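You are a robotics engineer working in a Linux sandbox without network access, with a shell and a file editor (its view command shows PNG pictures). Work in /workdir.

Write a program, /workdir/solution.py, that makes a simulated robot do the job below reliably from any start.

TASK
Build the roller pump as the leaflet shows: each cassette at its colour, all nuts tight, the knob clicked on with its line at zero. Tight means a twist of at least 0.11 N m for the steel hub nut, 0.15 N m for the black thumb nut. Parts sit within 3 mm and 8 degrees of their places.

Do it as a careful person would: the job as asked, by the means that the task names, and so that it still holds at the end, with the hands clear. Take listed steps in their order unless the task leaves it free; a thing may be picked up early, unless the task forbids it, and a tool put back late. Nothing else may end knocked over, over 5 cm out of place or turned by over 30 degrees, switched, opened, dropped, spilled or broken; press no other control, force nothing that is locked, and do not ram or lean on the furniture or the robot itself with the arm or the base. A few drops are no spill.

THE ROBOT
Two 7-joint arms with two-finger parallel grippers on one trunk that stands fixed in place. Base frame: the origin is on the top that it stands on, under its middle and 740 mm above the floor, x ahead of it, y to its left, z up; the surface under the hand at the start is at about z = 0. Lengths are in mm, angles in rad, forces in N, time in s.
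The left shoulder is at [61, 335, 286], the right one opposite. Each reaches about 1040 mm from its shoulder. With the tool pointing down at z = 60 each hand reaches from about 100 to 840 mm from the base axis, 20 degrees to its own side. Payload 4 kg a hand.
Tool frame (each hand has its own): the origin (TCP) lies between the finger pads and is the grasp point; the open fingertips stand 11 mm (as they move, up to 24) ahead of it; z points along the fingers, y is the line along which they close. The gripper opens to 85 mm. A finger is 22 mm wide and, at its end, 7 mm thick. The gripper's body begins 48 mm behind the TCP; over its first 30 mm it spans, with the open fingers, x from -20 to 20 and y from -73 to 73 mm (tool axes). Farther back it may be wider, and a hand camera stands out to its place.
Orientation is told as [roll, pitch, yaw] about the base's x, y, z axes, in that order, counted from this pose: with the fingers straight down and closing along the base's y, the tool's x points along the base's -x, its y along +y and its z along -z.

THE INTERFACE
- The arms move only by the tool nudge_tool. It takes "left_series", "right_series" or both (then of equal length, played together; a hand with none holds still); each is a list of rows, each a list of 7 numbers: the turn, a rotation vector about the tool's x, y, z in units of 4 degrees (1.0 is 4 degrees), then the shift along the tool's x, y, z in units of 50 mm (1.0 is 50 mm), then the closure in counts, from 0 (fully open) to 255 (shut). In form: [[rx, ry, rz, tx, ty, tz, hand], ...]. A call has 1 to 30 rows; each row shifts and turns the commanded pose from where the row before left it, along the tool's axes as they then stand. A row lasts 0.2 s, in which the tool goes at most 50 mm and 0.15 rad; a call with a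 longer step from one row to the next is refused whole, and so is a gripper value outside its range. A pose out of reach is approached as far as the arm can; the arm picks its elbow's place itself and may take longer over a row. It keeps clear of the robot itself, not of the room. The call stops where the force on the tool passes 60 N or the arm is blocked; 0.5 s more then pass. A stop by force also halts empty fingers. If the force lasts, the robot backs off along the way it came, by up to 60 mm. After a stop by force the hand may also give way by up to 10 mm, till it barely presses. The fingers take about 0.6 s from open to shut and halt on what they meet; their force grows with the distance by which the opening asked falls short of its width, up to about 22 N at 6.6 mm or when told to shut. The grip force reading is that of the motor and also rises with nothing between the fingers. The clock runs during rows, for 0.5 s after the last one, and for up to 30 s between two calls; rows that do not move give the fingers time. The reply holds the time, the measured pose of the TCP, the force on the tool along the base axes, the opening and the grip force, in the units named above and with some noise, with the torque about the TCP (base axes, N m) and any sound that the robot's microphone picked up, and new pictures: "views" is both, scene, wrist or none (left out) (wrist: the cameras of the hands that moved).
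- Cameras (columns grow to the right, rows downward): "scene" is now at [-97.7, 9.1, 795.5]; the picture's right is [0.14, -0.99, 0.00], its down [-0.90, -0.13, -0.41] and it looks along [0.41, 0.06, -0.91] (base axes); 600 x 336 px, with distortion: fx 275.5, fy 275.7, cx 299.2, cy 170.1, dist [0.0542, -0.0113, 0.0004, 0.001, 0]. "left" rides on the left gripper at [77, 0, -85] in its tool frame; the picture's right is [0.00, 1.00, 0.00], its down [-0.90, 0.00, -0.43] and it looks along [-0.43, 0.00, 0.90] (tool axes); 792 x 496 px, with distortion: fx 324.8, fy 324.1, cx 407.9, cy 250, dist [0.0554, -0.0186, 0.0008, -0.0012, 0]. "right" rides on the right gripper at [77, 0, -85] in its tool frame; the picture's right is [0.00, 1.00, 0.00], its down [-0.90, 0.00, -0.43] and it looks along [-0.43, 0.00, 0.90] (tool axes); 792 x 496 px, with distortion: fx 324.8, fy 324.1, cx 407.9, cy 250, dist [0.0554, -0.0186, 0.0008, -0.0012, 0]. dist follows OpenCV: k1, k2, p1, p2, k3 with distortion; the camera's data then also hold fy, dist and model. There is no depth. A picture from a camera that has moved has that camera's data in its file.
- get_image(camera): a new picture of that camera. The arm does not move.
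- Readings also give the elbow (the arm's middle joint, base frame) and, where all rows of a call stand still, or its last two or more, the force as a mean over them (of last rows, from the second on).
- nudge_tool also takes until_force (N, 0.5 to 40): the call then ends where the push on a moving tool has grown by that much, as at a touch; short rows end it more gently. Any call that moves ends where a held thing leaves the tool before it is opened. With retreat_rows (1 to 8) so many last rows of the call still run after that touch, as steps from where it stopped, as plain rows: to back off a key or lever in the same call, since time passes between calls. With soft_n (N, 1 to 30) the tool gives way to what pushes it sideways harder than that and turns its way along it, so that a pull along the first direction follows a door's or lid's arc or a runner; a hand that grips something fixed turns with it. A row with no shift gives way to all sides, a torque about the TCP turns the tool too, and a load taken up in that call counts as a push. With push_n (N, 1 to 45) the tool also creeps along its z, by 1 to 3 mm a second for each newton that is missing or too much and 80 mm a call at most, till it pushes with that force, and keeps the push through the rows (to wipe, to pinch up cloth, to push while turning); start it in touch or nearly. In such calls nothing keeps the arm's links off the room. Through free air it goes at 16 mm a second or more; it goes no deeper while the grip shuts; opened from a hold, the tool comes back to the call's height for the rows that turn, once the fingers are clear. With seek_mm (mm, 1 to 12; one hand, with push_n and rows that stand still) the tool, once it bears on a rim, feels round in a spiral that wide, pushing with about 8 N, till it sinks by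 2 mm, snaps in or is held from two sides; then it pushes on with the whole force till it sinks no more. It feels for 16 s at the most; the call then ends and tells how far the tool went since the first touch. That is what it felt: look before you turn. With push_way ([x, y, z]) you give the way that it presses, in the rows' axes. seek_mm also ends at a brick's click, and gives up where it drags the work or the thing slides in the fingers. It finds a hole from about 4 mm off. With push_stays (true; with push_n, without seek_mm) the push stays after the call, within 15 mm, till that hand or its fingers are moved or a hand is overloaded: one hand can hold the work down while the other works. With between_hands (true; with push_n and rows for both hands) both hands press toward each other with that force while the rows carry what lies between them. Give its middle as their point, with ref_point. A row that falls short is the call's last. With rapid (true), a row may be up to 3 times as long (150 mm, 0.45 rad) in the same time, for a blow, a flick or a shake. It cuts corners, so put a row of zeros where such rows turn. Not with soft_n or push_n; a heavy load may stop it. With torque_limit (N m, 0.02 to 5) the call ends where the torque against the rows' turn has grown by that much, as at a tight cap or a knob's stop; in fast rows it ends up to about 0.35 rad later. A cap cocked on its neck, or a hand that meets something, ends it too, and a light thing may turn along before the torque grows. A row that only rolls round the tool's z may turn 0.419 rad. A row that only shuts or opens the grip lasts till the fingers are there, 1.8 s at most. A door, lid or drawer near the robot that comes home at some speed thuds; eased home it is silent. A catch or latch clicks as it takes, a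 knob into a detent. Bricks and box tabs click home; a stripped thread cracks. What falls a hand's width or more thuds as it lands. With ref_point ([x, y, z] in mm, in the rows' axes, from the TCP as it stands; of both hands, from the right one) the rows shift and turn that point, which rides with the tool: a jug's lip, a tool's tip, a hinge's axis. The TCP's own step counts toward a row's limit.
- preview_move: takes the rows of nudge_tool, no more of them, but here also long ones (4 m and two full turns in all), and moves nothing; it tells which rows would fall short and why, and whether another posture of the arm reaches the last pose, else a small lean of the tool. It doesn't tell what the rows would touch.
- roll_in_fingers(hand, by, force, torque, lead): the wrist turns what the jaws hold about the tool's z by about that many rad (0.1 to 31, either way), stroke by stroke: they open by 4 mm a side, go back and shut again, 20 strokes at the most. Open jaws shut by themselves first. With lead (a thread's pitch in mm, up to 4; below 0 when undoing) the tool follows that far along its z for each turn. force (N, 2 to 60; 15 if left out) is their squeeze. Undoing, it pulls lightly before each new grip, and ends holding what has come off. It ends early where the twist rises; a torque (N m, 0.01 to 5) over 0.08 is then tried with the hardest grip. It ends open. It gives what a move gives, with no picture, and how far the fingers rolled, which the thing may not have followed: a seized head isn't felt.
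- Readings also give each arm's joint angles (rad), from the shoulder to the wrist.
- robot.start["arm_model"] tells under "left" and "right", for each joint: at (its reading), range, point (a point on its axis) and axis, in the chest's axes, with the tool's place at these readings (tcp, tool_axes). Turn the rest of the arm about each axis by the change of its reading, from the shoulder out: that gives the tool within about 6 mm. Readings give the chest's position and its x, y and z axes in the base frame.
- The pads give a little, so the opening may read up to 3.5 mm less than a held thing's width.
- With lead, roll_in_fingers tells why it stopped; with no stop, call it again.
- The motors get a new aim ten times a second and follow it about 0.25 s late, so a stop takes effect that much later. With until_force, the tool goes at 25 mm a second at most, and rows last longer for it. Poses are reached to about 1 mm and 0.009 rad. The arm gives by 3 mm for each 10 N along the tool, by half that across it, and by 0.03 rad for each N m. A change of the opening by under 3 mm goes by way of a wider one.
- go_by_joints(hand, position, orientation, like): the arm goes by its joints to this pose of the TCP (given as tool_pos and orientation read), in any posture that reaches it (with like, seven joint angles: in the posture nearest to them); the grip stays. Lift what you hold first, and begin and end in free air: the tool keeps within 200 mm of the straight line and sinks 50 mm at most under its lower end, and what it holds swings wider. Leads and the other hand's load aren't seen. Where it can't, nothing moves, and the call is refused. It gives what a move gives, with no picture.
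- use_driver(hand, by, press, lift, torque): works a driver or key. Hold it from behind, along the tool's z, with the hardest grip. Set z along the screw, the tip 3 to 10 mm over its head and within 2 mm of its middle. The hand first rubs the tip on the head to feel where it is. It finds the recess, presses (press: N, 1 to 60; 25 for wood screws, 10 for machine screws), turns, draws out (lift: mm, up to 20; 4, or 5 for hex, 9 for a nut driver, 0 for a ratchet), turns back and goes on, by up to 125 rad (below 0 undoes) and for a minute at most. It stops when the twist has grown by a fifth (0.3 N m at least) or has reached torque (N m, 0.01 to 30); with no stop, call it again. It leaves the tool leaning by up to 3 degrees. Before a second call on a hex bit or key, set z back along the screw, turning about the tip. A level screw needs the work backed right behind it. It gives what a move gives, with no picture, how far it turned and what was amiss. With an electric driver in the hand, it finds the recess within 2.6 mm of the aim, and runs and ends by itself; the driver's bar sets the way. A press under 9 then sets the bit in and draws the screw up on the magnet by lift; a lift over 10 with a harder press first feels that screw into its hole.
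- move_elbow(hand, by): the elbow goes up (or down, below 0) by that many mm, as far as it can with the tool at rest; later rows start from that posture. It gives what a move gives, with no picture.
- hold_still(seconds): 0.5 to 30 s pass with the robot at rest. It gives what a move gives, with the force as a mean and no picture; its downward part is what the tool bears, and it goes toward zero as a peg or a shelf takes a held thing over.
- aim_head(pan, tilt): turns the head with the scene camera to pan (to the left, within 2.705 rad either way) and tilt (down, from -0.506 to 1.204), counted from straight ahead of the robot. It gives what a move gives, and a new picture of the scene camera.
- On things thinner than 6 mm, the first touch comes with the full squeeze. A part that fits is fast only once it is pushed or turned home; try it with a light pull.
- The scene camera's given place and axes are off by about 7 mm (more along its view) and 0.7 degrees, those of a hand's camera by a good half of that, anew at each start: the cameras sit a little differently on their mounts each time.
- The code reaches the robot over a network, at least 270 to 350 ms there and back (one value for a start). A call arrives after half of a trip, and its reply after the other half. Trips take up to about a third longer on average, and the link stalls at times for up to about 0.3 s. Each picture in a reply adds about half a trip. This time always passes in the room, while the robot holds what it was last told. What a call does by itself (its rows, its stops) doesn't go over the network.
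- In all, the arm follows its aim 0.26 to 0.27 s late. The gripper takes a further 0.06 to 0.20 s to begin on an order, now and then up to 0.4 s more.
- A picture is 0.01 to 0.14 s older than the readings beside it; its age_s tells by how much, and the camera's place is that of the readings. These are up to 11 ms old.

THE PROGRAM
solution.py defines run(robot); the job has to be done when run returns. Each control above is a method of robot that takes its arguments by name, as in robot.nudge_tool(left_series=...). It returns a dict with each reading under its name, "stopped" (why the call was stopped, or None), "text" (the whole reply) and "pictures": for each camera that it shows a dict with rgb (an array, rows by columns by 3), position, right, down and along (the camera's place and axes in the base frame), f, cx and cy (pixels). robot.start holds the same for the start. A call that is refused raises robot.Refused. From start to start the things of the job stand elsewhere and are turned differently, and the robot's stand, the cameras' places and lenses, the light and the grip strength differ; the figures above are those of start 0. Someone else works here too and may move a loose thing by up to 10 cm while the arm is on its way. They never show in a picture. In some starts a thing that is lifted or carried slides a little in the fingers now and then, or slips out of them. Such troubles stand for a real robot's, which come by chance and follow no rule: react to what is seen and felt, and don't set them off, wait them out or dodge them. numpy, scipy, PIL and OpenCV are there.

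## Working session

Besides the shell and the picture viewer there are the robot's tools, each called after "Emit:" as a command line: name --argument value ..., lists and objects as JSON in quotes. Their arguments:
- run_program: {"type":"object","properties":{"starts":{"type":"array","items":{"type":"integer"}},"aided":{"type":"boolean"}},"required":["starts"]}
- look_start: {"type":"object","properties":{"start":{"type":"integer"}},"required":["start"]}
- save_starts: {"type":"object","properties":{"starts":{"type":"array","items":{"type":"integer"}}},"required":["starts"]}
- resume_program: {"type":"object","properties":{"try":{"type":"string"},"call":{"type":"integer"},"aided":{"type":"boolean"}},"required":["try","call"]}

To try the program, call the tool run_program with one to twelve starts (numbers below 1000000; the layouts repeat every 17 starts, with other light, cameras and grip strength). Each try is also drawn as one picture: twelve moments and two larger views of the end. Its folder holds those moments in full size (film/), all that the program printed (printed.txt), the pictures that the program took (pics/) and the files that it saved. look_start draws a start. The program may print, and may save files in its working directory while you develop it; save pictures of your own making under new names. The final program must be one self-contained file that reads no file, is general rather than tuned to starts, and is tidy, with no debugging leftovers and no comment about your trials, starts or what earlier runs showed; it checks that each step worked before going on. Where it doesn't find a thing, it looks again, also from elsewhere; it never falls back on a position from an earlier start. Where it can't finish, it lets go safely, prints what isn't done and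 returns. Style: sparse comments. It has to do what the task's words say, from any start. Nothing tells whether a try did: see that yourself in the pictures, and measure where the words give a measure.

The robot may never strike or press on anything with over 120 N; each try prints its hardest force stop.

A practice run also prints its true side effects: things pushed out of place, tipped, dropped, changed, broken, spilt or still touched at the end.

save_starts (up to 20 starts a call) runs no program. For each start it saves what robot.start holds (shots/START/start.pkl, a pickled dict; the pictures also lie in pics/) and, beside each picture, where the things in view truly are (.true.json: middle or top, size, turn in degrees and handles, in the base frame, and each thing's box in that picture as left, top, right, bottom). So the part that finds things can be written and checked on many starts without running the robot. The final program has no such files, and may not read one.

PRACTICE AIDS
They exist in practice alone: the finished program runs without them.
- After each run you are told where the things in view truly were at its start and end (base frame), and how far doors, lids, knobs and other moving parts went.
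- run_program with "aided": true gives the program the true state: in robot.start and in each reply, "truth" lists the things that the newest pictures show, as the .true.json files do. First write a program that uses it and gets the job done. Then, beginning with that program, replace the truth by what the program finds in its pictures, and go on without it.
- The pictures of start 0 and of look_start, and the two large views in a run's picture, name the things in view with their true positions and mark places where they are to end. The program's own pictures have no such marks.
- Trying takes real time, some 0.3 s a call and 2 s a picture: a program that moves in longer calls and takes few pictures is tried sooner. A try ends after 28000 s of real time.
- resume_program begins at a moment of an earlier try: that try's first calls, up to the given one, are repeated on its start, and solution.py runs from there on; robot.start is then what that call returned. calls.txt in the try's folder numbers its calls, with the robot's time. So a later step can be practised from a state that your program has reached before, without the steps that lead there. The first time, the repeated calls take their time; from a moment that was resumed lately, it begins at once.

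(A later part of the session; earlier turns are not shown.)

Emit:
run_program --starts '[131,137,138,509,141,142,143,144,145,146,147,151]' --aided true

```text
start 131: the program ran to its end; ended at 1189 s after 378 calls; force stops 0; side effects: none; picture: runs/020_start131/film.png
truly, at the start (base frame, mm): pump rotor middle [526.0, 220.0, 16.0], turned -154.0 degrees; pump roller middle [336.0, 87.0, 9.0], turned -130.0 degrees; pump roller middle [320.0, 256.0, 9.0], turned -1.0 degrees; pump roller middle [299.0, 84.0, 9.0], turned -117.0 degrees; pump roller middle [306.0, 135.0, 9.0], turned -123.0 degrees; rotor plate middle [85.0, 173.0, 7.0], turned 60.0 degrees; blue hose cassette middle [171.0, -311.0, 18.0], turned -84.0 degrees; orange hose cassette middle [189.0, -477.0, 18.0], turned -22.0 degrees; pump guard middle [336.0, -284.0, 16.0], turned -70.0 degrees; steel hub nut middle [422.0, 100.0, 7.0], turned 1.0 degrees; black thumb nut middle [385.0, -414.0, 7.0], turned -98.0 degrees; black thumb nut middle [369.0, -473.0, 7.0], turned -156.0 degrees; speed knob middle [289.0, 303.0, 9.0], turned -173.0 degrees; leaflet middle [602.0, -78.0, 133.0], turned -100.0 degrees; pump drive middle [323.0, -100.0, 54.0], turned -90.0 degrees; guard rest middle [336.0, -284.0, 7.0], turned -70.0 degrees
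truly, at the end (base frame, mm): pump rotor middle [340.0, -101.0, 77.0], turned -180.0 degrees; pump roller middle [340.0, -122.0, 79.0], turned -175.0 degrees; pump roller middle [361.0, -101.0, 79.0], turned -74.0 degrees; rotor plate middle [341.0, -101.0, 96.0], turned 90.0 degrees; blue hose cassette middle [340.0, -63.0, 78.0], turned 89.0 degrees; orange hose cassette middle [340.0, -138.0, 78.0], turned -90.0 degrees; pump guard middle [340.0, -101.0, 99.0], turned 90.0 degrees; steel hub nut middle [340.0, -100.0, 110.0], turned 85.0 degrees; black thumb nut middle [341.0, -46.0, 109.0], turned 30.0 degrees; black thumb nut middle [340.0, -154.0, 109.0], turned -19.0 degrees; speed knob middle [274.0, -148.0, 70.0], turned -89.0 degrees; leaflet middle [602.0, -78.0, 133.0], turned -100.0 degrees; guard rest middle [336.0, -284.0, 7.0], turned -70.0 degrees
open: []

start 137: the program ran to its end; ended at 1279 s after 419 calls; force stops 0; side effects: none; picture: runs/020_start137/film.png
truly, at the start (base frame, mm): pump rotor middle [153.0, 150.0, 16.0], turned -70.0 degrees; pump roller middle [167.0, 65.0, 9.0], turned 126.0 degrees; pump roller middle [89.0, 234.0, 9.0], turned -67.0 degrees; pump roller middle [339.0, 161.0, 9.0], turned 99.0 degrees; pump roller middle [367.0, 197.0, 9.0], turned -90.0 degrees; rotor plate middle [259.0, 88.0, 7.0], turned 123.0 degrees; blue hose cassette middle [199.0, -208.0, 18.0], turned 160.0 degrees; orange hose cassette middle [-10.0, -206.0, 18.0], turned -35.0 degrees; pump guard middle [301.0, -234.0, 16.0], turned -83.0 degrees; steel hub nut middle [345.0, 73.0, 7.0], turned -25.0 degrees; black thumb nut middle [226.0, -330.0, 7.0], turned 168.0 degrees; black thumb nut middle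 [384.0, -436.0, 7.0], turned -100.0 degrees; speed knob middle [393.0, 336.0, 9.0], turned -11.0 degrees; leaflet middle [535.0, -101.0, 133.0], turned -103.0 degrees; pump drive middle [273.0, -50.0, 54.0], turned -90.0 degrees; guard rest middle [301.0, -234.0, 7.0], turned -83.0 degrees
truly, at the end (base frame, mm): pump rotor middle [290.0, -50.0, 77.0], turned -92.0 degrees; pump roller middle [311.0, -51.0, 79.0], turned 20.0 degrees; rotor plate middle [291.0, -50.0, 96.0], turned 179.0 degrees; blue hose cassette middle [291.0, -13.0, 78.0], turned 89.0 degrees; orange hose cassette middle [290.0, -87.0, 78.0], turned -90.0 degrees; pump guard middle [290.0, -50.0, 99.0], turned -90.0 degrees; steel hub nut middle [290.0, -50.0, 110.0], turned -53.0 degrees; black thumb nut middle [290.0, -104.0, 109.0], turned -67.0 degrees; black thumb nut middle [291.0, 4.0, 109.0], turned 66.0 degrees; speed knob middle [224.0, -98.0, 70.0], turned -91.0 degrees; leaflet middle [535.0, -101.0, 133.0], turned -103.0 degrees
open: []

start 138: the program ran to its end; ended at 1240 s after 412 calls; force stops 0; side effects: none; picture: runs/020_start138/film.png
truly, at the start (base frame, mm): pump rotor middle [409.0, 125.0, 16.0], turned 89.0 degrees; pump roller middle [356.0, 9.0, 9.0], turned 78.0 degrees; pump roller middle [340.0, 82.0, 9.0], turned -146.0 degrees; pump roller middle [384.0, 47.0, 9.0], turned -45.0 degrees; rotor plate middle [254.0, -351.0, 7.0], turned -171.0 degrees; blue hose cassette middle [159.0, -313.0, 18.0], turned 1.0 degrees; pump guard middle [382.0, -367.0, 16.0], turned -94.0 degrees; steel hub nut middle [376.0, -59.0, 7.0], turned 43.0 degrees; black thumb nut middle [285.0, -464.0, 7.0], turned -19.0 degrees;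 black thumb nut middle [353.0, -515.0, 7.0], turned -114.0 degrees; speed knob middle [483.0, 127.0, 9.0], turned -88.0 degrees; pump drive middle [323.0, -200.0, 54.0], turned -90.0 degrees; leaflet middle [573.0, -330.0, 133.0], turned -76.0 degrees; guard rest middle [382.0, -367.0, 7.0], turned -94.0 degrees
truly, at the end (base frame, mm): pump rotor middle [341.0, -200.0, 77.0], turned 1.0 degrees; pump roller middle [361.0, -200.0, 79.0], turned 22.0 degrees; rotor plate middle [341.0, -200.0, 96.0], turned -89.0 degrees; blue hose cassette middle [341.0, -163.0, 78.0], turned 90.0 degrees; orange hose cassette middle [340.0, -238.0, 78.0], turned -90.0 degrees; pump guard middle [341.0, -200.0, 99.0], turned 90.0 degrees; steel hub nut middle [340.0, -200.0, 110.0], turned 126.0 degrees; black thumb nut middle [340.0, -254.0, 109.0], turned 117.0 degrees; black thumb nut middle [341.0, -146.0, 109.0], turned 26.0 degrees; speed knob middle [274.0, -248.0, 70.0], turned -91.0 degrees; leaflet middle [573.0, -330.0, 133.0], turned -76.0 degrees; guard rest middle [382.0, -367.0, 7.0], turned -94.0 degrees; pump drive middle [323.0, -200.0, 54.0], turned -90.0 degrees
open: []

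start 509: the program ran to its end; ended at 1276 s after 399 calls; force stops 0; side effects: none; picture: runs/020_start509/film.png
truly, at the start (base frame, mm): pump rotor middle [325.0, 78.0, 16.0], turned -102.0 degrees; pump roller middle [285.0, -35.0, 9.0], turned -96.0 degrees; pump roller middle [251.0, 141.0, 9.0], turned 104.0 degrees; pump roller middle [297.0, -71.0, 9.0], turned 17.0 degrees; pump roller middle [349.0, 194.0, 9.0], turned -98.0 degrees; rotor plate middle [137.0, -115.0, 7.0], turned -119.0 degrees; blue hose cassette middle [240.0, -354.0, 18.0], turned 116.0 degrees; pump guard middle [376.0, -380.0, 16.0], turned -77.0 degrees; steel hub nut middle [361.0, -67.0, 7.0], turned -123.0 degrees; black thumb nut middle [294.0, -535.0, 7.0], turned 81.0 degrees; black thumb nut middle [377.0, -550.0, 7.0], turned 137.0 degrees; speed knob middle [443.0, 151.0, 9.0], turned 33.0 degrees; pump drive middle [323.0, -200.0, 54.0], turned -90.0 degrees; leaflet middle [556.0, -222.0, 133.0], turned -92.0 degrees; guard rest middle [376.0, -380.0, 7.0], turned -77.0 degrees
truly, at the end (base frame, mm): pump rotor middle [341.0, -200.0, 77.0], turned -179.0 degrees; pump roller middle [320.0, -201.0, 79.0], turned -71.0 degrees; pump roller middle [361.0, -200.0, 79.0], turned 111.0 degrees; rotor plate middle [341.0, -200.0, 96.0], turned -89.0 degrees; blue hose cassette middle [341.0, -163.0, 78.0], turned 90.0 degrees; orange hose cassette middle [340.0, -237.0, 78.0], turned -90.0 degrees; pump guard middle [340.0, -200.0, 99.0], turned 90.0 degrees; steel hub nut middle [340.0, -200.0, 110.0], turned -55.0 degrees; black thumb nut middle [340.0, -146.0, 109.0], turned -137.0 degrees; black thumb nut middle [340.0, -254.0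, 109.0], turned -83.0 degrees; speed knob middle [274.0, -248.0, 70.0], turned -91.0 degrees; leaflet middle [556.0, -222.0, 133.0], turned -92.0 degrees; guard rest middle [376.0, -380.0, 7.0], turned -77.0 degrees; pump drive middle [323.0, -200.0, 54.0], turned -90.0 degrees
open: []

start 141: the program ran to its end; ended at 1317 s after 414 calls; force stops 0; side effects: none; picture: runs/020_start141/film.png
truly, at the start (base frame, mm): pump rotor middle [316.0, 393.0, 16.0], turned -3.0 degrees; pump roller middle [262.0, 220.0, 9.0], turned -4.0 degrees; pump roller middle [207.0, 276.0, 9.0], turned -29.0 degrees; pump roller middle [364.0, 237.0, 9.0], turned 16.0 degrees; pump roller middle [428.0, 324.0, 9.0], turned -175.0 degrees; rotor plate middle [170.0, -25.0, 7.0], turned -132.0 degrees; blue hose cassette middle [49.0, -200.0, 18.0], turned -23.0 degrees; orange hose cassette middle [254.0, -378.0, 18.0], turned 6.0 degrees; pump guard middle [337.0, -199.0, 16.0], turned -76.0 degrees; steel hub nut middle [411.0, 244.0, 7.0], turned 134.0 degrees; black thumb nut middle [392.0, -329.0, 7.0], turned 177.0 degrees; black thumb nut middle [479.0, -412.0, 7.0], turned 144.0 degrees; speed knob middle [486.0, 257.0, 9.0], turned -126.0 degrees; pump drive middle [323.0, 0.0, 54.0], turned -90.0 degrees; leaflet middle [579.0, -91.0, 133.0], turned -72.0 degrees; guard rest middle [337.0, -199.0, 7.0], turned -76.0 degrees
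truly, at the end (base frame, mm): pump rotor middle [340.0, 0.0, 77.0], turned -88.0 degrees; pump roller middle [361.0, 1.0, 79.0], turned 34.0 degrees; rotor plate middle [340.0, 0.0, 96.0], turned -88.0 degrees; blue hose cassette middle [340.0, 37.0, 78.0], turned 90.0 degrees; orange hose cassette middle [341.0, -36.0, 78.0], turned -90.0 degrees; pump guard middle [340.0, 0.0, 99.0], turned -90.0 degrees; steel hub nut middle [340.0, 0.0, 110.0], turned -161.0 degrees; black thumb nut middle [340.0, 54.0, 109.0], turned -41.0 degrees; black thumb nut middle [340.0, -54.0, 109.0], turned -96.0 degrees; speed knob middle [274.0, -48.0, 70.0], turned -90.0 degrees; leaflet middle [579.0, -91.0, 133.0], turned -72.0 degrees
open: []

start 142: the program ran to its end; ended at 1314 s after 444 calls; force stops 0; side effects: none; picture: runs/020_start142/film.png
truly, at the start (base frame, mm): pump rotor middle [300.0, 285.0, 16.0], turned -77.0 degrees; pump roller middle [103.0, -128.0, 9.0], turned 139.0 degrees; pump roller middle [121.0, 128.0, 9.0], turned 72.0 degrees; pump roller middle [319.0, 60.0, 9.0], turned -11.0 degrees; pump roller middle [264.0, 73.0, 9.0], turned -42.0 degrees; rotor plate middle [191.0, 0.0, 7.0], turned -137.0 degrees; blue hose cassette middle [174.0, -332.0, 18.0], turned -120.0 degrees; orange hose cassette middle [-7.0, -449.0, 18.0], turned 27.0 degrees; pump guard middle [315.0, -323.0, 16.0], turned -71.0 degrees; steel hub nut middle [402.0, 117.0, 7.0], turned 15.0 degrees; black thumb nut middle [239.0, -511.0, 7.0], turned 41.0 degrees; black thumb nut middle [293.0, -453.0, 7.0], turned 0.0 degrees; speed knob middle [430.0, 212.0, 9.0], turned 178.0 degrees; leaflet middle [505.0, -212.0, 133.0], turned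 -92.0 degrees; pump drive middle [273.0, -150.0, 54.0], turned -90.0 degrees; guard rest middle [315.0, -323.0, 7.0], turned -71.0 degrees
truly, at the end (base frame, mm): pump rotor middle [290.0, -150.0, 77.0], turned -91.0 degrees; pump roller middle [311.0, -151.0, 79.0], turned 3.0 degrees; rotor plate middle [290.0, -151.0, 96.0], turned -91.0 degrees; blue hose cassette middle [290.0, -113.0, 78.0], turned 90.0 degrees; orange hose cassette middle [290.0, -187.0, 78.0], turned -90.0 degrees; pump guard middle [290.0, -150.0, 99.0], turned 90.0 degrees; steel hub nut middle [290.0, -150.0, 110.0], turned 95.0 degrees; black thumb nut middle [290.0, -204.0, 109.0], turned -167.0 degrees; black thumb nut middle [290.0, -96.0, 109.0], turned 172.0 degrees; speed knob middle [224.0, -198.0, 70.0], turned -90.0 degrees; leaflet middle [505.0, -212.0, 133.0], turned -92.0 degrees; guard rest middle [315.0, -323.0, 7.0], turned -71.0 degrees
open: []

start 143: the program ran to its end; ended at 1191 s after 365 calls; force stops 0; side effects: none; picture: runs/020_start143/film.png
truly, at the start (base frame, mm): pump rotor middle [132.0, 158.0, 16.0], turned -25.0 degrees; pump roller middle [69.0, 164.0, 9.0], turned -78.0 degrees; pump roller middle [106.0, 249.0, 9.0], turned -46.0 degrees; pump roller middle [273.0, 229.0, 9.0], turned 14.0 degrees; pump roller middle [274.0, 155.0, 9.0], turned 99.0 degrees; rotor plate middle [386.0, 319.0, 7.0], turned 21.0 degrees; blue hose cassette middle [266.0, -207.0, 18.0], turned 22.0 degrees; orange hose cassette middle [92.0, -210.0, 18.0], turned -24.0 degrees; pump guard middle [405.0, -212.0, 16.0], turned -93.0 degrees; steel hub nut middle [265.0, 115.0, 7.0], turned 119.0 degrees; black thumb nut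 middle [296.0, -304.0, 7.0], turned 94.0 degrees; black thumb nut middle [486.0, -271.0, 7.0], turned 121.0 degrees; speed knob middle [317.0, 353.0, 9.0], turned 94.0 degrees; leaflet middle [547.0, 103.0, 133.0], turned -91.0 degrees; pump drive middle [323.0, 0.0, 54.0], turned -90.0 degrees; guard rest middle [405.0, -212.0, 7.0], turned -93.0 degrees
truly, at the end (base frame, mm): pump rotor middle [340.0, 0.0, 77.0], turned -89.0 degrees; pump roller middle [320.0, 0.0, 79.0], turned -61.0 degrees; pump roller middle [361.0, 1.0, 79.0], turned 110.0 degrees; rotor plate middle [340.0, 0.0, 96.0], turned 1.0 degrees; blue hose cassette middle [340.0, 37.0, 78.0], turned 90.0 degrees; orange hose cassette middle [341.0, -37.0, 78.0], turned -90.0 degrees; pump guard middle [341.0, 0.0, 99.0], turned -90.0 degrees; steel hub nut middle [340.0, 0.0, 110.0], turned -158.0 degrees; black thumb nut middle [341.0, -54.0, 109.0], turned -174.0 degrees; black thumb nut middle [340.0, 54.0, 109.0], turned -115.0 degrees; speed knob middle [275.0, -48.0, 70.0], turned -89.0 degrees; leaflet middle [547.0, 103.0, 133.0], turned -91.0 degrees; guard rest middle [405.0, -212.0, 7.0], turned -93.0 degrees
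open: []

start 144: the program ran to its end; ended at 1163 s after 359 calls; force stops 0; side effects: none; picture: runs/020_start144/film.png
truly, at the start (base frame, mm): pump rotor middle [130.0, -54.0, 16.0], turned 62.0 degrees; pump roller middle [92.0, 136.0, 9.0], turned 163.0 degrees; pump roller middle [124.0, 263.0, 9.0], turned 15.0 degrees; pump roller middle [264.0, 79.0, 9.0], turned -117.0 degrees; pump roller middle [286.0, 183.0, 9.0], turned -120.0 degrees; rotor plate middle [382.0, 277.0, 7.0], turned 119.0 degrees; blue hose cassette middle [205.0, -203.0, 18.0], turned 83.0 degrees; orange hose cassette middle [85.0, -213.0, 18.0], turned 72.0 degrees; pump guard middle [312.0, -240.0, 16.0], turned -85.0 degrees; steel hub nut middle [221.0, 135.0, 7.0], turned 155.0 degrees; black thumb nut middle [247.0, -318.0, 7.0], turned -20.0 degrees; black thumb nut middle [340.0, -380.0, 7.0], turned 175.0 degrees; speed knob middle [305.0, 237.0, 9.0], turned 178.0 degrees; leaflet middle [520.0, -77.0, 133.0], turned -73.0 degrees; pump drive middle [273.0, -50.0, 54.0], turned -90.0 degrees; guard rest middle [312.0, -240.0, 7.0], turned -85.0 degrees
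truly, at the end (base frame, mm): pump rotor middle [290.0, -51.0, 77.0], turned -179.0 degrees; pump roller middle [311.0, -50.0, 79.0], turned -88.0 degrees; rotor plate middle [291.0, -50.0, 96.0], turned 91.0 degrees; blue hose cassette middle [291.0, -13.0, 78.0], turned 91.0 degrees; orange hose cassette middle [290.0, -87.0, 78.0], turned -90.0 degrees; pump guard middle [291.0, -50.0, 99.0], turned -90.0 degrees; steel hub nut middle [290.0, -50.0, 110.0], turned -110.0 degrees; black thumb nut middle [290.0, -104.0, 109.0], turned 75.0 degrees; black thumb nut middle [290.0, 4.0, 109.0], turned -31.0 degrees; speed knob middle [224.0, -98.0, 70.0], turned -89.0 degrees; leaflet middle [520.0, -77.0, 133.0], turned -73.0 degrees
open: []

start 145: the program ran to its end; ended at 1186 s after 366 calls; force stops 0; side effects: none; picture: runs/020_start145/film.png
truly, at the start (base frame, mm): pump rotor middle [298.0, -20.0, 16.0], turned -31.0 degrees; pump roller middle [281.0, 96.0, 9.0], turned 139.0 degrees; pump roller middle [278.0, 175.0, 9.0], turned 62.0 degrees; rotor plate middle [133.0, 3.0, 7.0], turned 83.0 degrees; blue hose cassette middle [275.0, -377.0, 18.0], turned 136.0 degrees; pump guard middle [374.0, -403.0, 16.0], turned -93.0 degrees; steel hub nut middle [380.0, 46.0, 7.0], turned -106.0 degrees; black thumb nut middle [321.0, -529.0, 7.0], turned -145.0 degrees; black thumb nut middle [474.0, -485.0, 7.0], turned 153.0 degrees; speed knob middle [433.0, 168.0, 9.0], turned -108.0 degrees; leaflet middle [564.0, -190.0, 133.0], turned -77.0 degrees; pump drive middle [323.0, -200.0, 54.0], turned -90.0 degrees; guard rest middle [374.0, -403.0, 7.0], turned -93.0 degrees
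truly, at the end (base frame, mm): pump rotor middle [340.0, -201.0, 77.0], turned 1.0 degrees; pump roller middle [361.0, -200.0, 79.0], turned -70.0 degrees; rotor plate middle [340.0, -201.0, 96.0], turned 0.0 degrees; blue hose cassette middle [340.0, -164.0, 78.0], turned 90.0 degrees; orange hose cassette middle [340.0, -238.0, 78.0], turned -90.0 degrees; pump guard middle [340.0, -201.0, 99.0], turned 90.0 degrees; steel hub nut middle [340.0, -201.0, 110.0], turned 5.0 degrees; black thumb nut middle [341.0, -147.0, 109.0], turned -17.0 degrees; black thumb nut middle [340.0, -255.0, 109.0], turned -84.0 degrees; speed knob middle [274.0, -248.0, 70.0], turned -90.0 degrees; leaflet middle [564.0, -190.0, 133.0], turned -77.0 degrees; guard rest middle [374.0, -403.0, 7.0], turned -93.0 degrees; pump drive middle [323.0, -201.0, 54.0], turned -90.0 degrees
open: []

start 146: the program ran to its end; ended at 1292 s after 428 calls; force stops 0; side effects: none; picture: runs/020_start146/film.png
truly, at the start (base frame, mm): pump rotor middle [376.0, 248.0, 16.0], turned 108.0 degrees; pump roller middle [252.0, -31.0, 9.0], turned 38.0 degrees; pump roller middle [272.0, -78.0, 9.0], turned 99.0 degrees; pump roller middle [301.0, 24.0, 9.0], turned 179.0 degrees; rotor plate middle [150.0, 14.0, 7.0], turned -164.0 degrees; blue hose cassette middle [127.0, -217.0, 18.0], turned 63.0 degrees; orange hose cassette middle [179.0, -370.0, 18.0], turned -42.0 degrees; pump guard middle [293.0, -393.0, 16.0], turned -72.0 degrees; steel hub nut middle [366.0, -41.0, 7.0], turned 76.0 degrees; black thumb nut middle [224.0, -561.0, 7.0], turned -77.0 degrees; black thumb nut middle [410.0, -581.0, 7.0], turned 5.0 degrees; speed knob middle [568.0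, 133.0, 9.0], turned 69.0 degrees; leaflet middle [593.0, -167.0, 133.0], turned -98.0 degrees; pump drive middle [323.0, -200.0, 54.0], turned -90.0 degrees; guard rest middle [293.0, -393.0, 7.0], turned -72.0 degrees
truly, at the end (base frame, mm): pump rotor middle [340.0, -200.0, 77.0], turned 0.0 degrees; pump roller middle [361.0, -201.0, 79.0], turned 7.0 degrees; rotor plate middle [340.0, -200.0, 96.0], turned 90.0 degrees; blue hose cassette middle [341.0, -163.0, 78.0], turned 90.0 degrees; orange hose cassette middle [341.0, -237.0, 78.0], turned -90.0 degrees; pump guard middle [341.0, -201.0, 99.0], turned 90.0 degrees; steel hub nut middle [341.0, -200.0, 110.0], turned 171.0 degrees; black thumb nut middle [341.0, -146.0, 109.0], turned 96.0 degrees; black thumb nut middle [340.0, -254.0, 109.0], turned 156.0 degrees; speed knob middle [274.0, -248.0, 70.0], turned -91.0 degrees; leaflet middle [593.0, -167.0, 133.0], turned -98.0 degrees; pump drive middle [324.0, -200.0, 54.0], turned -90.0 degrees
open: []

start 147: the program ran to its end; ended at 1224 s after 413 calls; force stops 0; side effects: none; picture: runs/020_start147/film.png
truly, at the start (base frame, mm): pump rotor middle [198.0, 301.0, 16.0], turned 92.0 degrees; pump roller middle [117.0, 66.0, 9.0], turned -86.0 degrees; pump roller middle [321.0, 229.0, 9.0], turned 176.0 degrees; pump roller middle [247.0, 182.0, 9.0], turned -123.0 degrees; pump roller middle [369.0, 273.0, 9.0], turned -154.0 degrees; rotor plate middle [369.0, 118.0, 7.0], turned -3.0 degrees; blue hose cassette middle [162.0, -93.0, 18.0], turned 89.0 degrees; orange hose cassette middle [198.0, -397.0, 18.0], turned 169.0 degrees; pump guard middle [309.0, -236.0, 16.0], turned -62.0 degrees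; steel hub nut middle [428.0, 202.0, 7.0], turned -173.0 degrees; black thumb nut middle [191.0, -284.0, 7.0], turned 117.0 degrees; black thumb nut middle [361.0, -344.0, 7.0], turned -82.0 degrees; speed knob middle [475.0, 267.0, 9.0], turned 160.0 degrees; pump drive middle [323.0, -50.0, 54.0], turned -90.0 degrees; leaflet middle [560.0, -71.0, 133.0], turned -78.0 degrees; guard rest middle [309.0, -236.0, 7.0], turned -62.0 degrees
truly, at the end (base frame, mm): pump rotor middle [340.0, -50.0, 77.0], turned 0.0 degrees; pump roller middle [319.0, -50.0, 79.0], turned -110.0 degrees; pump roller middle [361.0, -50.0, 79.0], turned -167.0 degrees; rotor plate middle [340.0, -50.0, 96.0], turned -90.0 degrees; blue hose cassette middle [340.0, -13.0, 78.0], turned 90.0 degrees; orange hose cassette middle [340.0, -88.0, 78.0], turned -90.0 degrees; pump guard middle [340.0, -50.0, 99.0], turned 90.0 degrees; steel hub nut middle [340.0, -50.0, 110.0], turned 176.0 degrees; black thumb nut middle [340.0, -104.0, 109.0], turned -139.0 degrees; black thumb nut middle [340.0, 4.0, 109.0], turned 59.0 degrees; speed knob middle [274.0, -98.0, 70.0], turned -90.0 degrees; leaflet middle [560.0, -71.0, 133.0], turned -78.0 degrees
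open: []

start 151: the program ran to its end; ended at 1493 s after 552 calls; force stops 0; side effects: none; picture: runs/020_start151/film.png
truly, at the start (base frame, mm): pump rotor middle [371.0, 182.0, 16.0], turned 101.0 degrees; pump roller middle [209.0, 143.0, 9.0], turned 34.0 degrees; pump roller middle [214.0, 295.0, 9.0], turned 137.0 degrees; pump roller middle [169.0, 205.0, 9.0], turned -74.0 degrees; pump roller middle [323.0, 410.0, 9.0], turned -27.0 degrees; rotor plate middle [145.0, 129.0, 7.0], turned 81.0 degrees; blue hose cassette middle [107.0, -70.0, 18.0], turned -109.0 degrees; orange hose cassette middle [111.0, -196.0, 18.0], turned 82.0 degrees; pump guard middle [321.0, -191.0, 16.0], turned -101.0 degrees; steel hub nut middle [339.0, 293.0, 7.0], turned -76.0 degrees; black thumb nut middle [279.0, -366.0, 7.0], turned -136.0 degrees; black thumb nut middle [386.0, -315.0, 7.0], turned -173.0 degrees; speed knob middle [393.0, 261.0, 9.0], turned 153.0 degrees; leaflet middle [531.0, 5.0, 133.0], turned -89.0 degrees; pump drive middle [273.0, 0.0, 54.0], turned -90.0 degrees; guard rest middle [321.0, -191.0, 7.0], turned -101.0 degrees
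truly, at the end (base frame, mm): pump rotor middle [290.0, 0.0, 77.0], turned 0.0 degrees; pump roller middle [310.0, 0.0, 79.0], turned -41.0 degrees; rotor plate middle [290.0, 0.0, 96.0], turned 90.0 degrees; blue hose cassette middle [290.0, 36.0, 78.0], turned 90.0 degrees; orange hose cassette middle [290.0, -37.0, 78.0], turned -90.0 degrees; pump guard middle [290.0, 0.0, 99.0], turned -90.0 degrees; steel hub nut middle [290.0, 0.0, 110.0], turned -25.0 degrees; black thumb nut middle [290.0, -54.0, 109.0], turned -25.0 degrees; black thumb nut middle [290.0, 54.0, 109.0], turned -31.0 degrees; speed knob middle [224.0, -48.0, 70.0], turned -92.0 degrees
open: []
```

```bash
cd /workdir
grep -n "Trying again\|No look\|While letting\|risk\|go_by\|slid\|heard" runs/020_*/dbg.txt | grep -v "heard: snap" | cut -c1-230 | head -60; cd dev; cat a11.py; python a11.py 020
```

```text
runs/020_start138/dbg.txt:211:[387 1200] risk 0.97 [ 0.47  0.57  0.03  1.69 -0.01  0.88 -0.49]
runs/020_start141/dbg.txt:98:Trying again: the plate does not show well in the fingers
runs/020_start142/dbg.txt:45:Trying again: the roller does not sit steadily in the fingers
runs/020_start142/dbg.txt:228:[419 1267] risk 0.50 [ 2.59  0.03  2.23  2.19 -0.06  0.98 -0.36]
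runs/020_start143/dbg.txt:24:Trying again: the roller is not where it was
runs/020_start145/dbg.txt:49:Trying again: the roller is not where it was
runs/020_start145/dbg.txt:212:[351 1158] risk 0.70 [ 0.42  0.45  0.02  1.9  -0.01  0.79 -0.1 ]
runs/020_start146/dbg.txt:35:Trying again: the roller is not where it was
runs/020_start146/dbg.txt:121:[218 583] risk inf [-0.14  0.4  -0.23  1.08  0.09  1.68 -0.59]
runs/020_start146/dbg.txt:122:Trying again: no free way for the left hand
runs/020_start146/dbg.txt:179:Trying again: the right hand was stopped: stopped in row 1 (right hand): the held thing left the tool; the commanded pose is now the measured one
runs/020_start146/dbg.txt:242:[414 1263] risk 1.09 [ 0.18  0.74 -0.33  1.39  0.26  1.06 -0.47]
runs/020_start151/dbg.txt:84:Trying again: the plate is not where it was
runs/020_start151/dbg.txt:169:Trying again: the right hand was stopped: stopped in row 5 (right hand): the held thing left the tool; the commanded pose is now the measured one
runs/020_start151/dbg.txt:218:   <399 nudge_tool> heard: thud | stopped in row 11 (right hand): the held thing left the tool; the commanded pose is now the measured one
runs/020_start151/dbg.txt:219:Trying again: the right hand was stopped: stopped in row 11 (right hand): the held thing left the tool; the commanded pose is now the measured one
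runs/020_start509/dbg.txt:122:Trying again: the right hand was stopped: stopped in row 5 (right hand): the held thing left the tool; the commanded pose is now the measured one
runs/020_start509/dbg.txt:227:[386 1244] risk 0.72 [ 0.33  0.49 -0.15  1.84  0.09  0.81  0.23]
import sys,glob,re,numpy as np,collections
num=lambda s:[float(x) for x in re.findall(r'-?\d+\.?\d*(?:e-?\d+)?',s.replace('np.float64',''))]
D=collections.defaultdict(lambda:collections.defaultdict(list))
for f in sorted(glob.glob('/workdir/runs/%s_start*/dbg.txt'%sys.argv[1])):
    kind=None; first=True
    for l in open(f):
        m=re.match(r'\[\d+ \d+\] (.*)',l)
        if not m: continue
        t=m.group(1)
        if t.startswith('pick'): kind=re.match(r'pick (\D+)',t).group(1).strip(); first=True; continue
        v=num(t); d=D[kind]
        if t.startswith('sight'): d['sight edges'].append(v[-2]); d['sight colour'].append(v[-1]); d['sight off'].append(np.hypot(*v[:2]))
        if t.startswith('close'): d['close'].append(v[-1]); d['close off'].append(np.hypot(*v[:2]))
        if t.startswith('held'): d['held'].append(v[-1])
        if t.startswith('in hand'): d['in hand'].append(v[-1])
        if t.startswith('drive'): d['drive'].append(v[-1]); d['drive off'].append(np.hypot(*v[:2]))
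        if t.startswith('rotor'): d['rotor'].append(v[-1])
        if t.startswith('felt'): d['felt z'].append(v[2])
        if t.startswith('pushed'): d['pushed z'].append(num(t.split('}')[1])[2])
        if t.startswith('on post') and first: first=False; d['post off'].append(np.hypot(*v[:2])); d['post edges'].append(v[4]); d['post yaw'].append(v[3])
for k,d in D.items():
    if k: print(k,' | '.join('%s %.2f..%.2f'%(n,min(v),max(v))+('(%d)'%len(v) if n in('pushed z','felt z') else '') for n,v in d.items()))
rotor sight edges 0.56..0.73 | sight colour 0.63..0.98 | sight off 0.12..0.78 | close 0.90..0.97 | close off 0.10..0.49 | held 0.82..0.93 | in hand 0.78..0.89 | drive 0.73..0.79 | drive off 0.08..0.47 | felt z -0.11..36.12(12) | pushed z 0.22..27.42(6) | post off 0.16..0.57 | post edges 0.27..0.67 | post yaw -1.00..0.60
roller sight edges 0.62..0.79 | sight colour 0.63..0.99 | sight off 0.07..1.08 | close 0.04..0.95 | close off 0.02..1.87 | held 0.64..0.92 | in hand 0.68..0.94 | drive 0.78..1.00 | drive off 0.02..0.52 | rotor 0.50..0.91 | felt z -0.33..21.00(48) | post off 0.06..1.69 | post edges 0.30..0.65 | post yaw -0.00..-0.00 | pushed z -0.40..0.11(4)
plate sight edges 0.65..0.81 | sight colour 0.54..0.94 | sight off 0.05..0.52 | close 0.01..0.86 | close off 0.03..1.08 | held 0.66..0.82 | in hand 0.39..0.82 | drive 0.75..1.00 | drive off 0.07..0.56 | rotor 0.37..0.53 | felt z -0.36..8.01(16) | post off 0.28..0.85 | post edges 0.69..0.78 | post yaw -3.30..3.00 | pushed z -0.59..4.70(9)
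hub nut sight edges 0.45..0.81 | sight colour 0.77..0.90 | sight off 0.06..0.87 | close 0.81..1.00 | close off 0.04..0.73 | held 0.78..1.00 | in hand 0.74..0.99 | drive 0.80..1.00 | drive off 0.00..0.46 | felt z 5.40..6.40(12) | post off 0.34..1.05 | post edges 0.58..0.75 | post yaw 0.00..0.00
blue cassette sight edges 0.65..0.78 | sight colour 0.62..0.96 | sight off 0.14..1.64 | close 0.71..0.99 | close off 0.01..1.72 | held 0.82..1.00 | in hand 0.89..1.00 | drive 0.62..0.87 | drive off 0.13..0.53 | felt z -0.52..5.80(12) | post off 0.04..0.79 | post edges 0.62..0.70 | post yaw -0.50..0.50 | pushed z -0.10..-0.10(1)
orange cassette sight edges 0.63..0.81 | sight colour 0.45..0.98 | sight off 0.03..1.58 | close 0.69..0.97 | close off 0.09..1.09 | held 0.73..1.00 | in hand 0.84..1.00 | drive 0.64..0.83 | drive off 0.04..0.44 | felt z -0.22..48.28(12) | post off 0.21..0.93 | post edges 0.63..0.74 | post yaw -0.50..0.70 | pushed z -1.35..48.28(10)
guard sight edges 0.49..0.72 | sight colour 0.80..0.99 | sight off 0.09..0.87 | close 0.72..0.96 | close off 0.08..0.80 | held 0.79..0.91 | in hand 0.78..0.92 | drive 0.63..0.89 | drive off 0.10..0.48 | felt z -0.62..0.12(12) | post off 0.24..0.92 | post edges 0.50..0.57 | post yaw -0.40..0.30
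thumb nut sight edges 0.61..0.74 | sight colour 0.26..0.95 | sight off 0.04..1.72 | close 0.58..0.84 | close off 0.06..1.48 | held 0.49..0.98 | in hand 0.91..1.00 | drive 0.98..1.00 | drive off 0.07..0.63 | felt z 4.20..5.59(24) | post off 0.11..1.28 | post edges 0.62..0.72 | post yaw 0.00..0.00
knob sight edges 0.57..0.70 | sight colour 0.83..0.99 | sight off 0.07..0.98 | close 0.59..0.92 | close off 0.10..0.71 | held 0.84..0.96 | in hand 0.72..0.99 | drive 0.92..1.00 | drive off 0.10..1.04 | felt z -0.60..9.79(12) | post off 0.07..0.55 | post edges 0.60..0.71 | post yaw -2.50..2.80 | pushed z -0.11..0.05(2)
```

View /workdir/runs/020_start151/film.png

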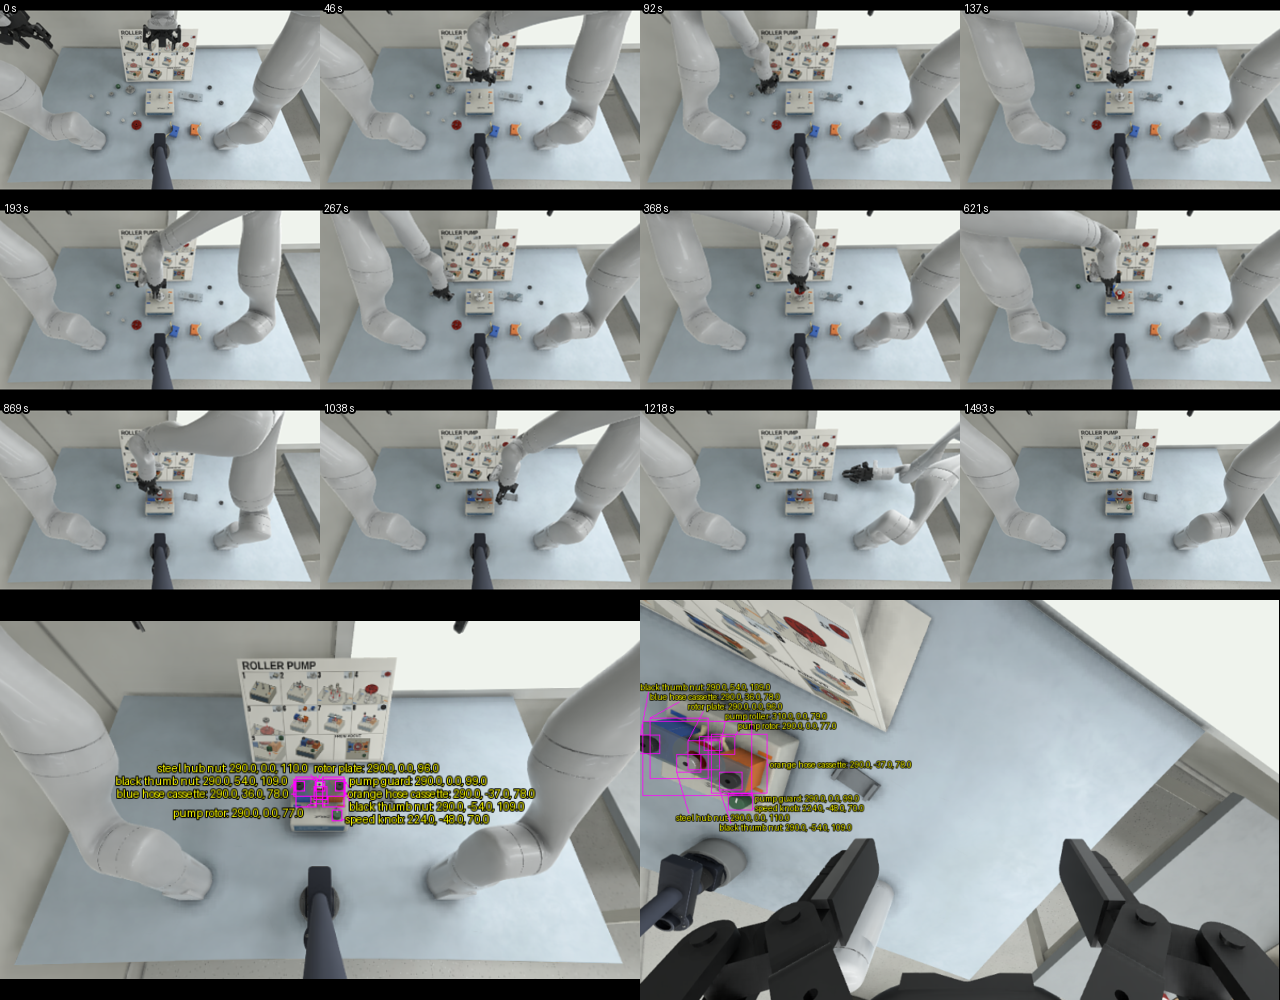

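```bash
cd /workdir; p(){ echo "== $1"; sed -n "$2p" runs/020_start$1/dbg.txt | grep -v move_elbow | cut -c1-200; }; p 141 86,118; p 142 32,60; p 146 116,132; p 146 232,250; p 142 218,240
```

```text
== 141
[165 325] held [-0.06  0.15 31.2 ] [-0.36 -0.08  0.49] [-0.   -0.54  0.58] 0.66
[168 332] in hand [-0.45  0.08  0.56] [ 0.    0.05 -0.87] 0.70
[168 332] drive [-0.05  0.23 -0.  ] 0.01 0.75
[168 332] rotor [-0.02 -0.35] 2.42 0.53
[171 335] in hand [-0.55  0.14  0.64] [ 0.   -0.   -0.88] 0.72
[178 343] in hand [-0.14  0.01  0.19] [-0.   -0.05  0.05] 0.71
   <180 nudge_tool> stopped in row 3 (right hand): the force on the tool changed by as much as was asked; the commanded pose now lies on the row's line, as far along as the tool got
[180 348] felt [0.43 0.33 4.07] [-0.1  0.4  1.2]
[181 350] pushed {} [0.63 0.73 3.97] [-1.8  -1.86  8.23]
   <182 nudge_tool> the right tool went since the first touch: [1.0, 1.6, -1.9] | stopped in row 2 (right hand): it sank and bears again, or is held from two sides; the commanded pose is now the measu
[182 359] pushed {'seek_mm': 3} [1.63 2.23 2.17] [-1.08 -0.53  7.71]
[184 362] in hand [-2.46 -0.06 -2.01] [-0.06 -6.84  0.9 ] 0.42
Trying again: the plate does not show well in the fingers
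[184 362]   at right [341.2   2.3 169.3] [-1.1   0.13] 20.30 [ 0.13 -0.23 -0.32]
[189 370] in hand [-2.1  -0.07 -2.36] [-0.04 -6.02  0.77] 0.39
   <191 nudge_tool> stopped in row 8 (right hand): the force on the tool changed by as much as was asked; the commanded pose now lies on the row's line, as far along as the tool got
[191 374] set down [352.5 157.5   0. ] [ 0.09  0.19 -2.63] [-0.7 -0.2  0.7]
[197 385]   upright 0.80 0.95
[197 385] inspected plate plate 0 [351.7  156.47  -0.  ] 84.18 0.87 0.95 True
[197 385] pick plate 0 [351.7  156.47  -0.  ] left 13.43 22 [ 0. -0.] 215.08
[200 395] sight [-0.19 -0.16 -0.  ] -0.03 0.80 0.77
[202 397] close [-0.03  0.13 -0.  ] 1.48 0.75
[205 402] shut 20.90 [-0.36 -0.05 -0.19] [-0.3  -0.02 -0.06]
[205 402] held [-0.52  0.2  30.6 ] [-0.16 -0.03  0.21] [ 0.   -0.12 -0.01] 0.76
[208 408] in hand [-0.46 -0.07  0.57] [-0.   -0.07  1.38] 0.75
[208 408] drive [-0.06  0.03 -0.  ] 0.05 0.78
[208 408] rotor [-0.12  0.19] 1.60 0.41
[211 411] in hand [-0.54 -0.07  0.65] [-0.   -0.14  1.32] 0.78
[219 420] in hand [-0.22 -0.03  0.27] [-0.   -0.09  0.07] 0.80
   <221 nudge_tool> stopped in row 7 (left hand): the force on the tool changed by as much as was asked; the commanded pose now lies on the row's line, as far along as the tool got
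[221 425] felt [ 0.22  0.02 -0.36] [0.3 0.5 0.8]
[224 429] on post (array([ 0.18, -0.52, -0.  ]), np.float64(3.0), np.float64(0.75))
[224 429] CHECKPOINT seat 5
== 142
[78 184] CHECKPOINT seat 1
[78 184] pick roller 0 [318.92  60.06   0.  ] left 9.85 14.70 [ 0. -0.] 178.80
[80 188] sight [0.22 0.09 0.  ] -0.00 0.73 0.84
[82 191] close [0.07 0.13 0.  ] -0.00 0.85
[87 198] shut 14.30 [ 0.58  1.   -0.23] [ 0.13  0.38 -0.01]
[87 198] held [ 0.41  0.01 29.01] [-0.03  0.   -0.06] [-0.   -0.41  0.  ] 0.83
[90 204] in hand [0.11 0.05 0.3 ] [-0.    2.46 -0.  ] 0.87
[90 204] drive [-0.03  0.22  0.  ] -0.04 1.00
[90 204] rotor [-0.27 -0.11] -1.27 0.67
[94 209] in hand [-0.32 -0.05  0.02] [ 0.   -2.46  0.  ] 0.86
[102 218] in hand [0.25 0.05 0.06] [-0.    2.54 -0.  ] 0.82
[108 225] in hand [-0.3  -0.04  0.09] [ 0.   -2.15  0.  ] 0.84
[115 233] in hand [0.21 0.03 0.09] [-0.    2.29 -0.  ] 0.82
Trying again: the roller does not sit steadily in the fingers
[116 234]   at left [ 290.8 -129.   136.9] [0.23 0.11] 14.30 [ 0.4 -0.2  1.1]
[121 242] in hand [-0.28 -0.    0.36] [-0.   -0.13 -0.  ] 0.92
   <123 nudge_tool> stopped in row 7 (left hand): the force on the tool changed by as much as was asked; the commanded pose now lies on the row's line, as far along as the tool got
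[123 245] set down [282.5   2.5   0. ] [ 1.34 -1.23 -0.14] [-0.3 -0.3  0.4]
[125 249] pick roller 0 [283.9    1.37   0.  ] left 9.69 14.70 [ 0. -0.] 245.85
[127 251] sight [-1.08  0.09  0.  ] -0.00 0.74 0.97
[129 254] close [-0.03  0.14  0.  ] -0.00 0.92
[134 261] shut 14.50 [-0.09  0.07 -0.04] [-0.08 -0.03  0.08]
[134 261] held [-0.6   0.16 29.19] [ 0.08 -0.   -0.07] [-0.    0.17  0.  ] 0.82
[137 267] in hand [ 0.06 -0.02  0.28] [-0.    1.41 -0.  ] 0.90
[137 267] drive [ 0.08 -0.31  0.  ] -0.03 1.00
[137 267] rotor [-0.24 -0.1 ] -1.33 0.67
[142 272] in hand [ 0.07 -0.01  0.26] [-0.    1.44 -0.  ] 0.87
   <144 nudge_tool> stopped in row 6 (left hand): the force on the tool changed by as much as was asked; the commanded pose now lies on the row's line, as far along as the tool got
[144 277] felt [-0.35 -0.65  0.2 ] [-1.1  0.   0.5]
== 146
[214 576] rolled [ 0.13 -0.25 20.1 ] [-0.08  0.17 -0.06] 37.30
[216 578] on post (array([-0.44,  0.48,  0.  ]), np.float64(-0.0), np.float64(0.61))
[216 578] CHECKPOINT seat 6
[216 578] pick blue cassette 0 [ 134.88 -201.91   -0.  ] left -0.76 52 [0. 0.] 35.05
[218 583] risk inf [-0.14  0.4  -0.23  1.08  0.09  1.68 -0.59]
Trying again: no free way for the left hand
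[218 583]   at left [528.7 330.6 397.8] [-0.2   0.35] 85.10 [-0.8  0.1 -1.1]
[220 586] pick blue cassette 0 [ 134.88 -201.91   -0.  ] right 7.00 52 [-21.34  10.99] 178.39
[222 590] sight [-0.52 -0.17 -0.  ] 0.28 0.78 0.91
[224 593] close [ 0.54  0.19 -0.  ] -0.25 0.99
[227 598] shut 52.00 [-0.58 -0.29 -0.78] [ 0.14 -0.06  0.18]
[227 598] held [12.28 -0.06 34.31] [-0.23  0.06  0.31] [-0.   -0.09 -0.01] 0.93
[231 605] in hand [-0.16 -0.03  0.28] [0.11 0.1  0.24] 0.99
   <233 nudge_tool> stopped in row 7 (right hand): the force on the tool changed by as much as was asked; the commanded pose now lies on the row's line, as far along as the tool got
[233 608] set down [202.5 -20.    0. ] [-0.14  0.39  0.16] [ 0.2 -0.1  0.5]
[235 611] pick blue cassette 0 [202.39 -19.61   0.  ] right 14.69 52 [ 0. -0.] 182.65
== 146
   <402 roll_in_fingers> fingers rolled: 9.46 | strokes: 7 | stopped: the twist at the wrist rose to the torque asked for
[402 1240] rolled [ 0.12 -0.05 20.8 ] [ 0.08 -0.13 -0.13] 36.80
[404 1243] on post (array([ 0.05, -0.25,  0.  ]), np.float64(-0.0), np.float64(0.7))
[404 1243] CHECKPOINT seat 11
[404 1243] pick knob 0 [567.05 133.05   0.  ] left 13.24 26 [0. 0.] 160.81
[408 1254] sight [ 0.62 -0.06 -0.  ] -4.44 0.67 0.96
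[410 1256] close [-0.22 -0.14 -0.  ] 0.93 0.87
[413 1261] shut 24.90 [ 0.26  0.13 -0.36] [ 0.   -0.08 -0.17]
[413 1261] held [ 0.24  0.1  27.4 ] [ 0.22 -0.07 -0.01] [-0.    1.23 -0.36] 0.86
[414 1263] risk 1.09 [ 0.18  0.74 -0.33  1.39  0.26  1.06 -0.47]
[418 1273] in hand [ 0.01 -0.01 -0.04] [0.03 0.11 1.04] 0.95
[418 1273] drive [-0.02 -0.12 -0.  ] -0.23 1.00
[422 1278] in hand [-0.02 -0.   -0.06] [0.03 0.05 1.13] 0.96
   <424 nudge_tool> heard: snap | stopped in row 6 (left hand): the force on the tool changed by as much as was asked; the commanded pose now lies on the row's line, as far along as the tool got
[424 1282] felt [ 0.11 -0.11 -0.3 ] [-0.2 -0.7 -1.2]
[427 1286] on post (array([ 0.23, -0.38,  0.  ]), np.float64(1.0), np.float64(0.6))
[427 1286] CHECKPOINT seat 12
== 142
   <414 roll_in_fingers> fingers rolled: 12.497 | strokes: 5
[414 1151] rolled [ 0.5 -1.1 25.5] [-0.11 -0.02 -0.03] 37.60
   <415 roll_in_fingers> fingers rolled: 12.497 | strokes: 5
[415 1209] rolled [ 0.2 -0.7 22.9] [ 0.09  0.11 -0.12] 37.20
   <416 roll_in_fingers> fingers rolled: 9.355 | strokes: 5 | stopped: the twist at the wrist rose to the torque asked for
[416 1262] rolled [-0.1 -0.8 20.9] [ 0.04 -0.33  0.21] 37.20
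[419 1267] on post (array([ 0.06, -0.47, -0.  ]), np.float64(0.0), np.float64(0.66))
[419 1267] CHECKPOINT seat 11
[419 1267] pick knob 0 [430.1  211.73   0.  ] left 14.37 26 [ 0. -0.] 239.03
[419 1267] risk 0.50 [ 2.59  0.03  2.23  2.19 -0.06  0.98 -0.36]
[423 1277] sight [-0.    0.88  0.  ] -0.00 0.59 0.91
[425 1280] close [-0.08 -0.2  -0.  ] -1.27 0.83
[429 1286] shut 25.10 [-0.12  0.05  0.34] [-0.01 -0.21  0.02]
[429 1286] held [ 0.06  0.18 28.11] [ 0.2  -0.04  0.02] [-0.    1.26 -0.24] 0.95
[432 1293] in hand [-0.03  0.05  0.03] [ 0.01 -0.03  0.34] 0.93
[432 1293] drive [ 0.18 -0.59  0.  ] 0.01 1.00
[438 1300] in hand [-0.07  0.06  0.06] [ 0.01 -0.16  0.38] 0.93
   <440 nudge_tool> heard: snap | stopped in row 7 (left hand): the force on the tool changed by as much as was asked; the commanded pose now lies on the row's line, as far along as the tool got
[440 1305] felt [-0.22 -0.1  -0.01] [ 2.6 -1.1 -0.9]
[443 1309] on post (array([-0.16, -0.33, -0.  ]), np.float64(0.4), np.float64(0.7))
[443 1309] CHECKPOINT seat 12
```

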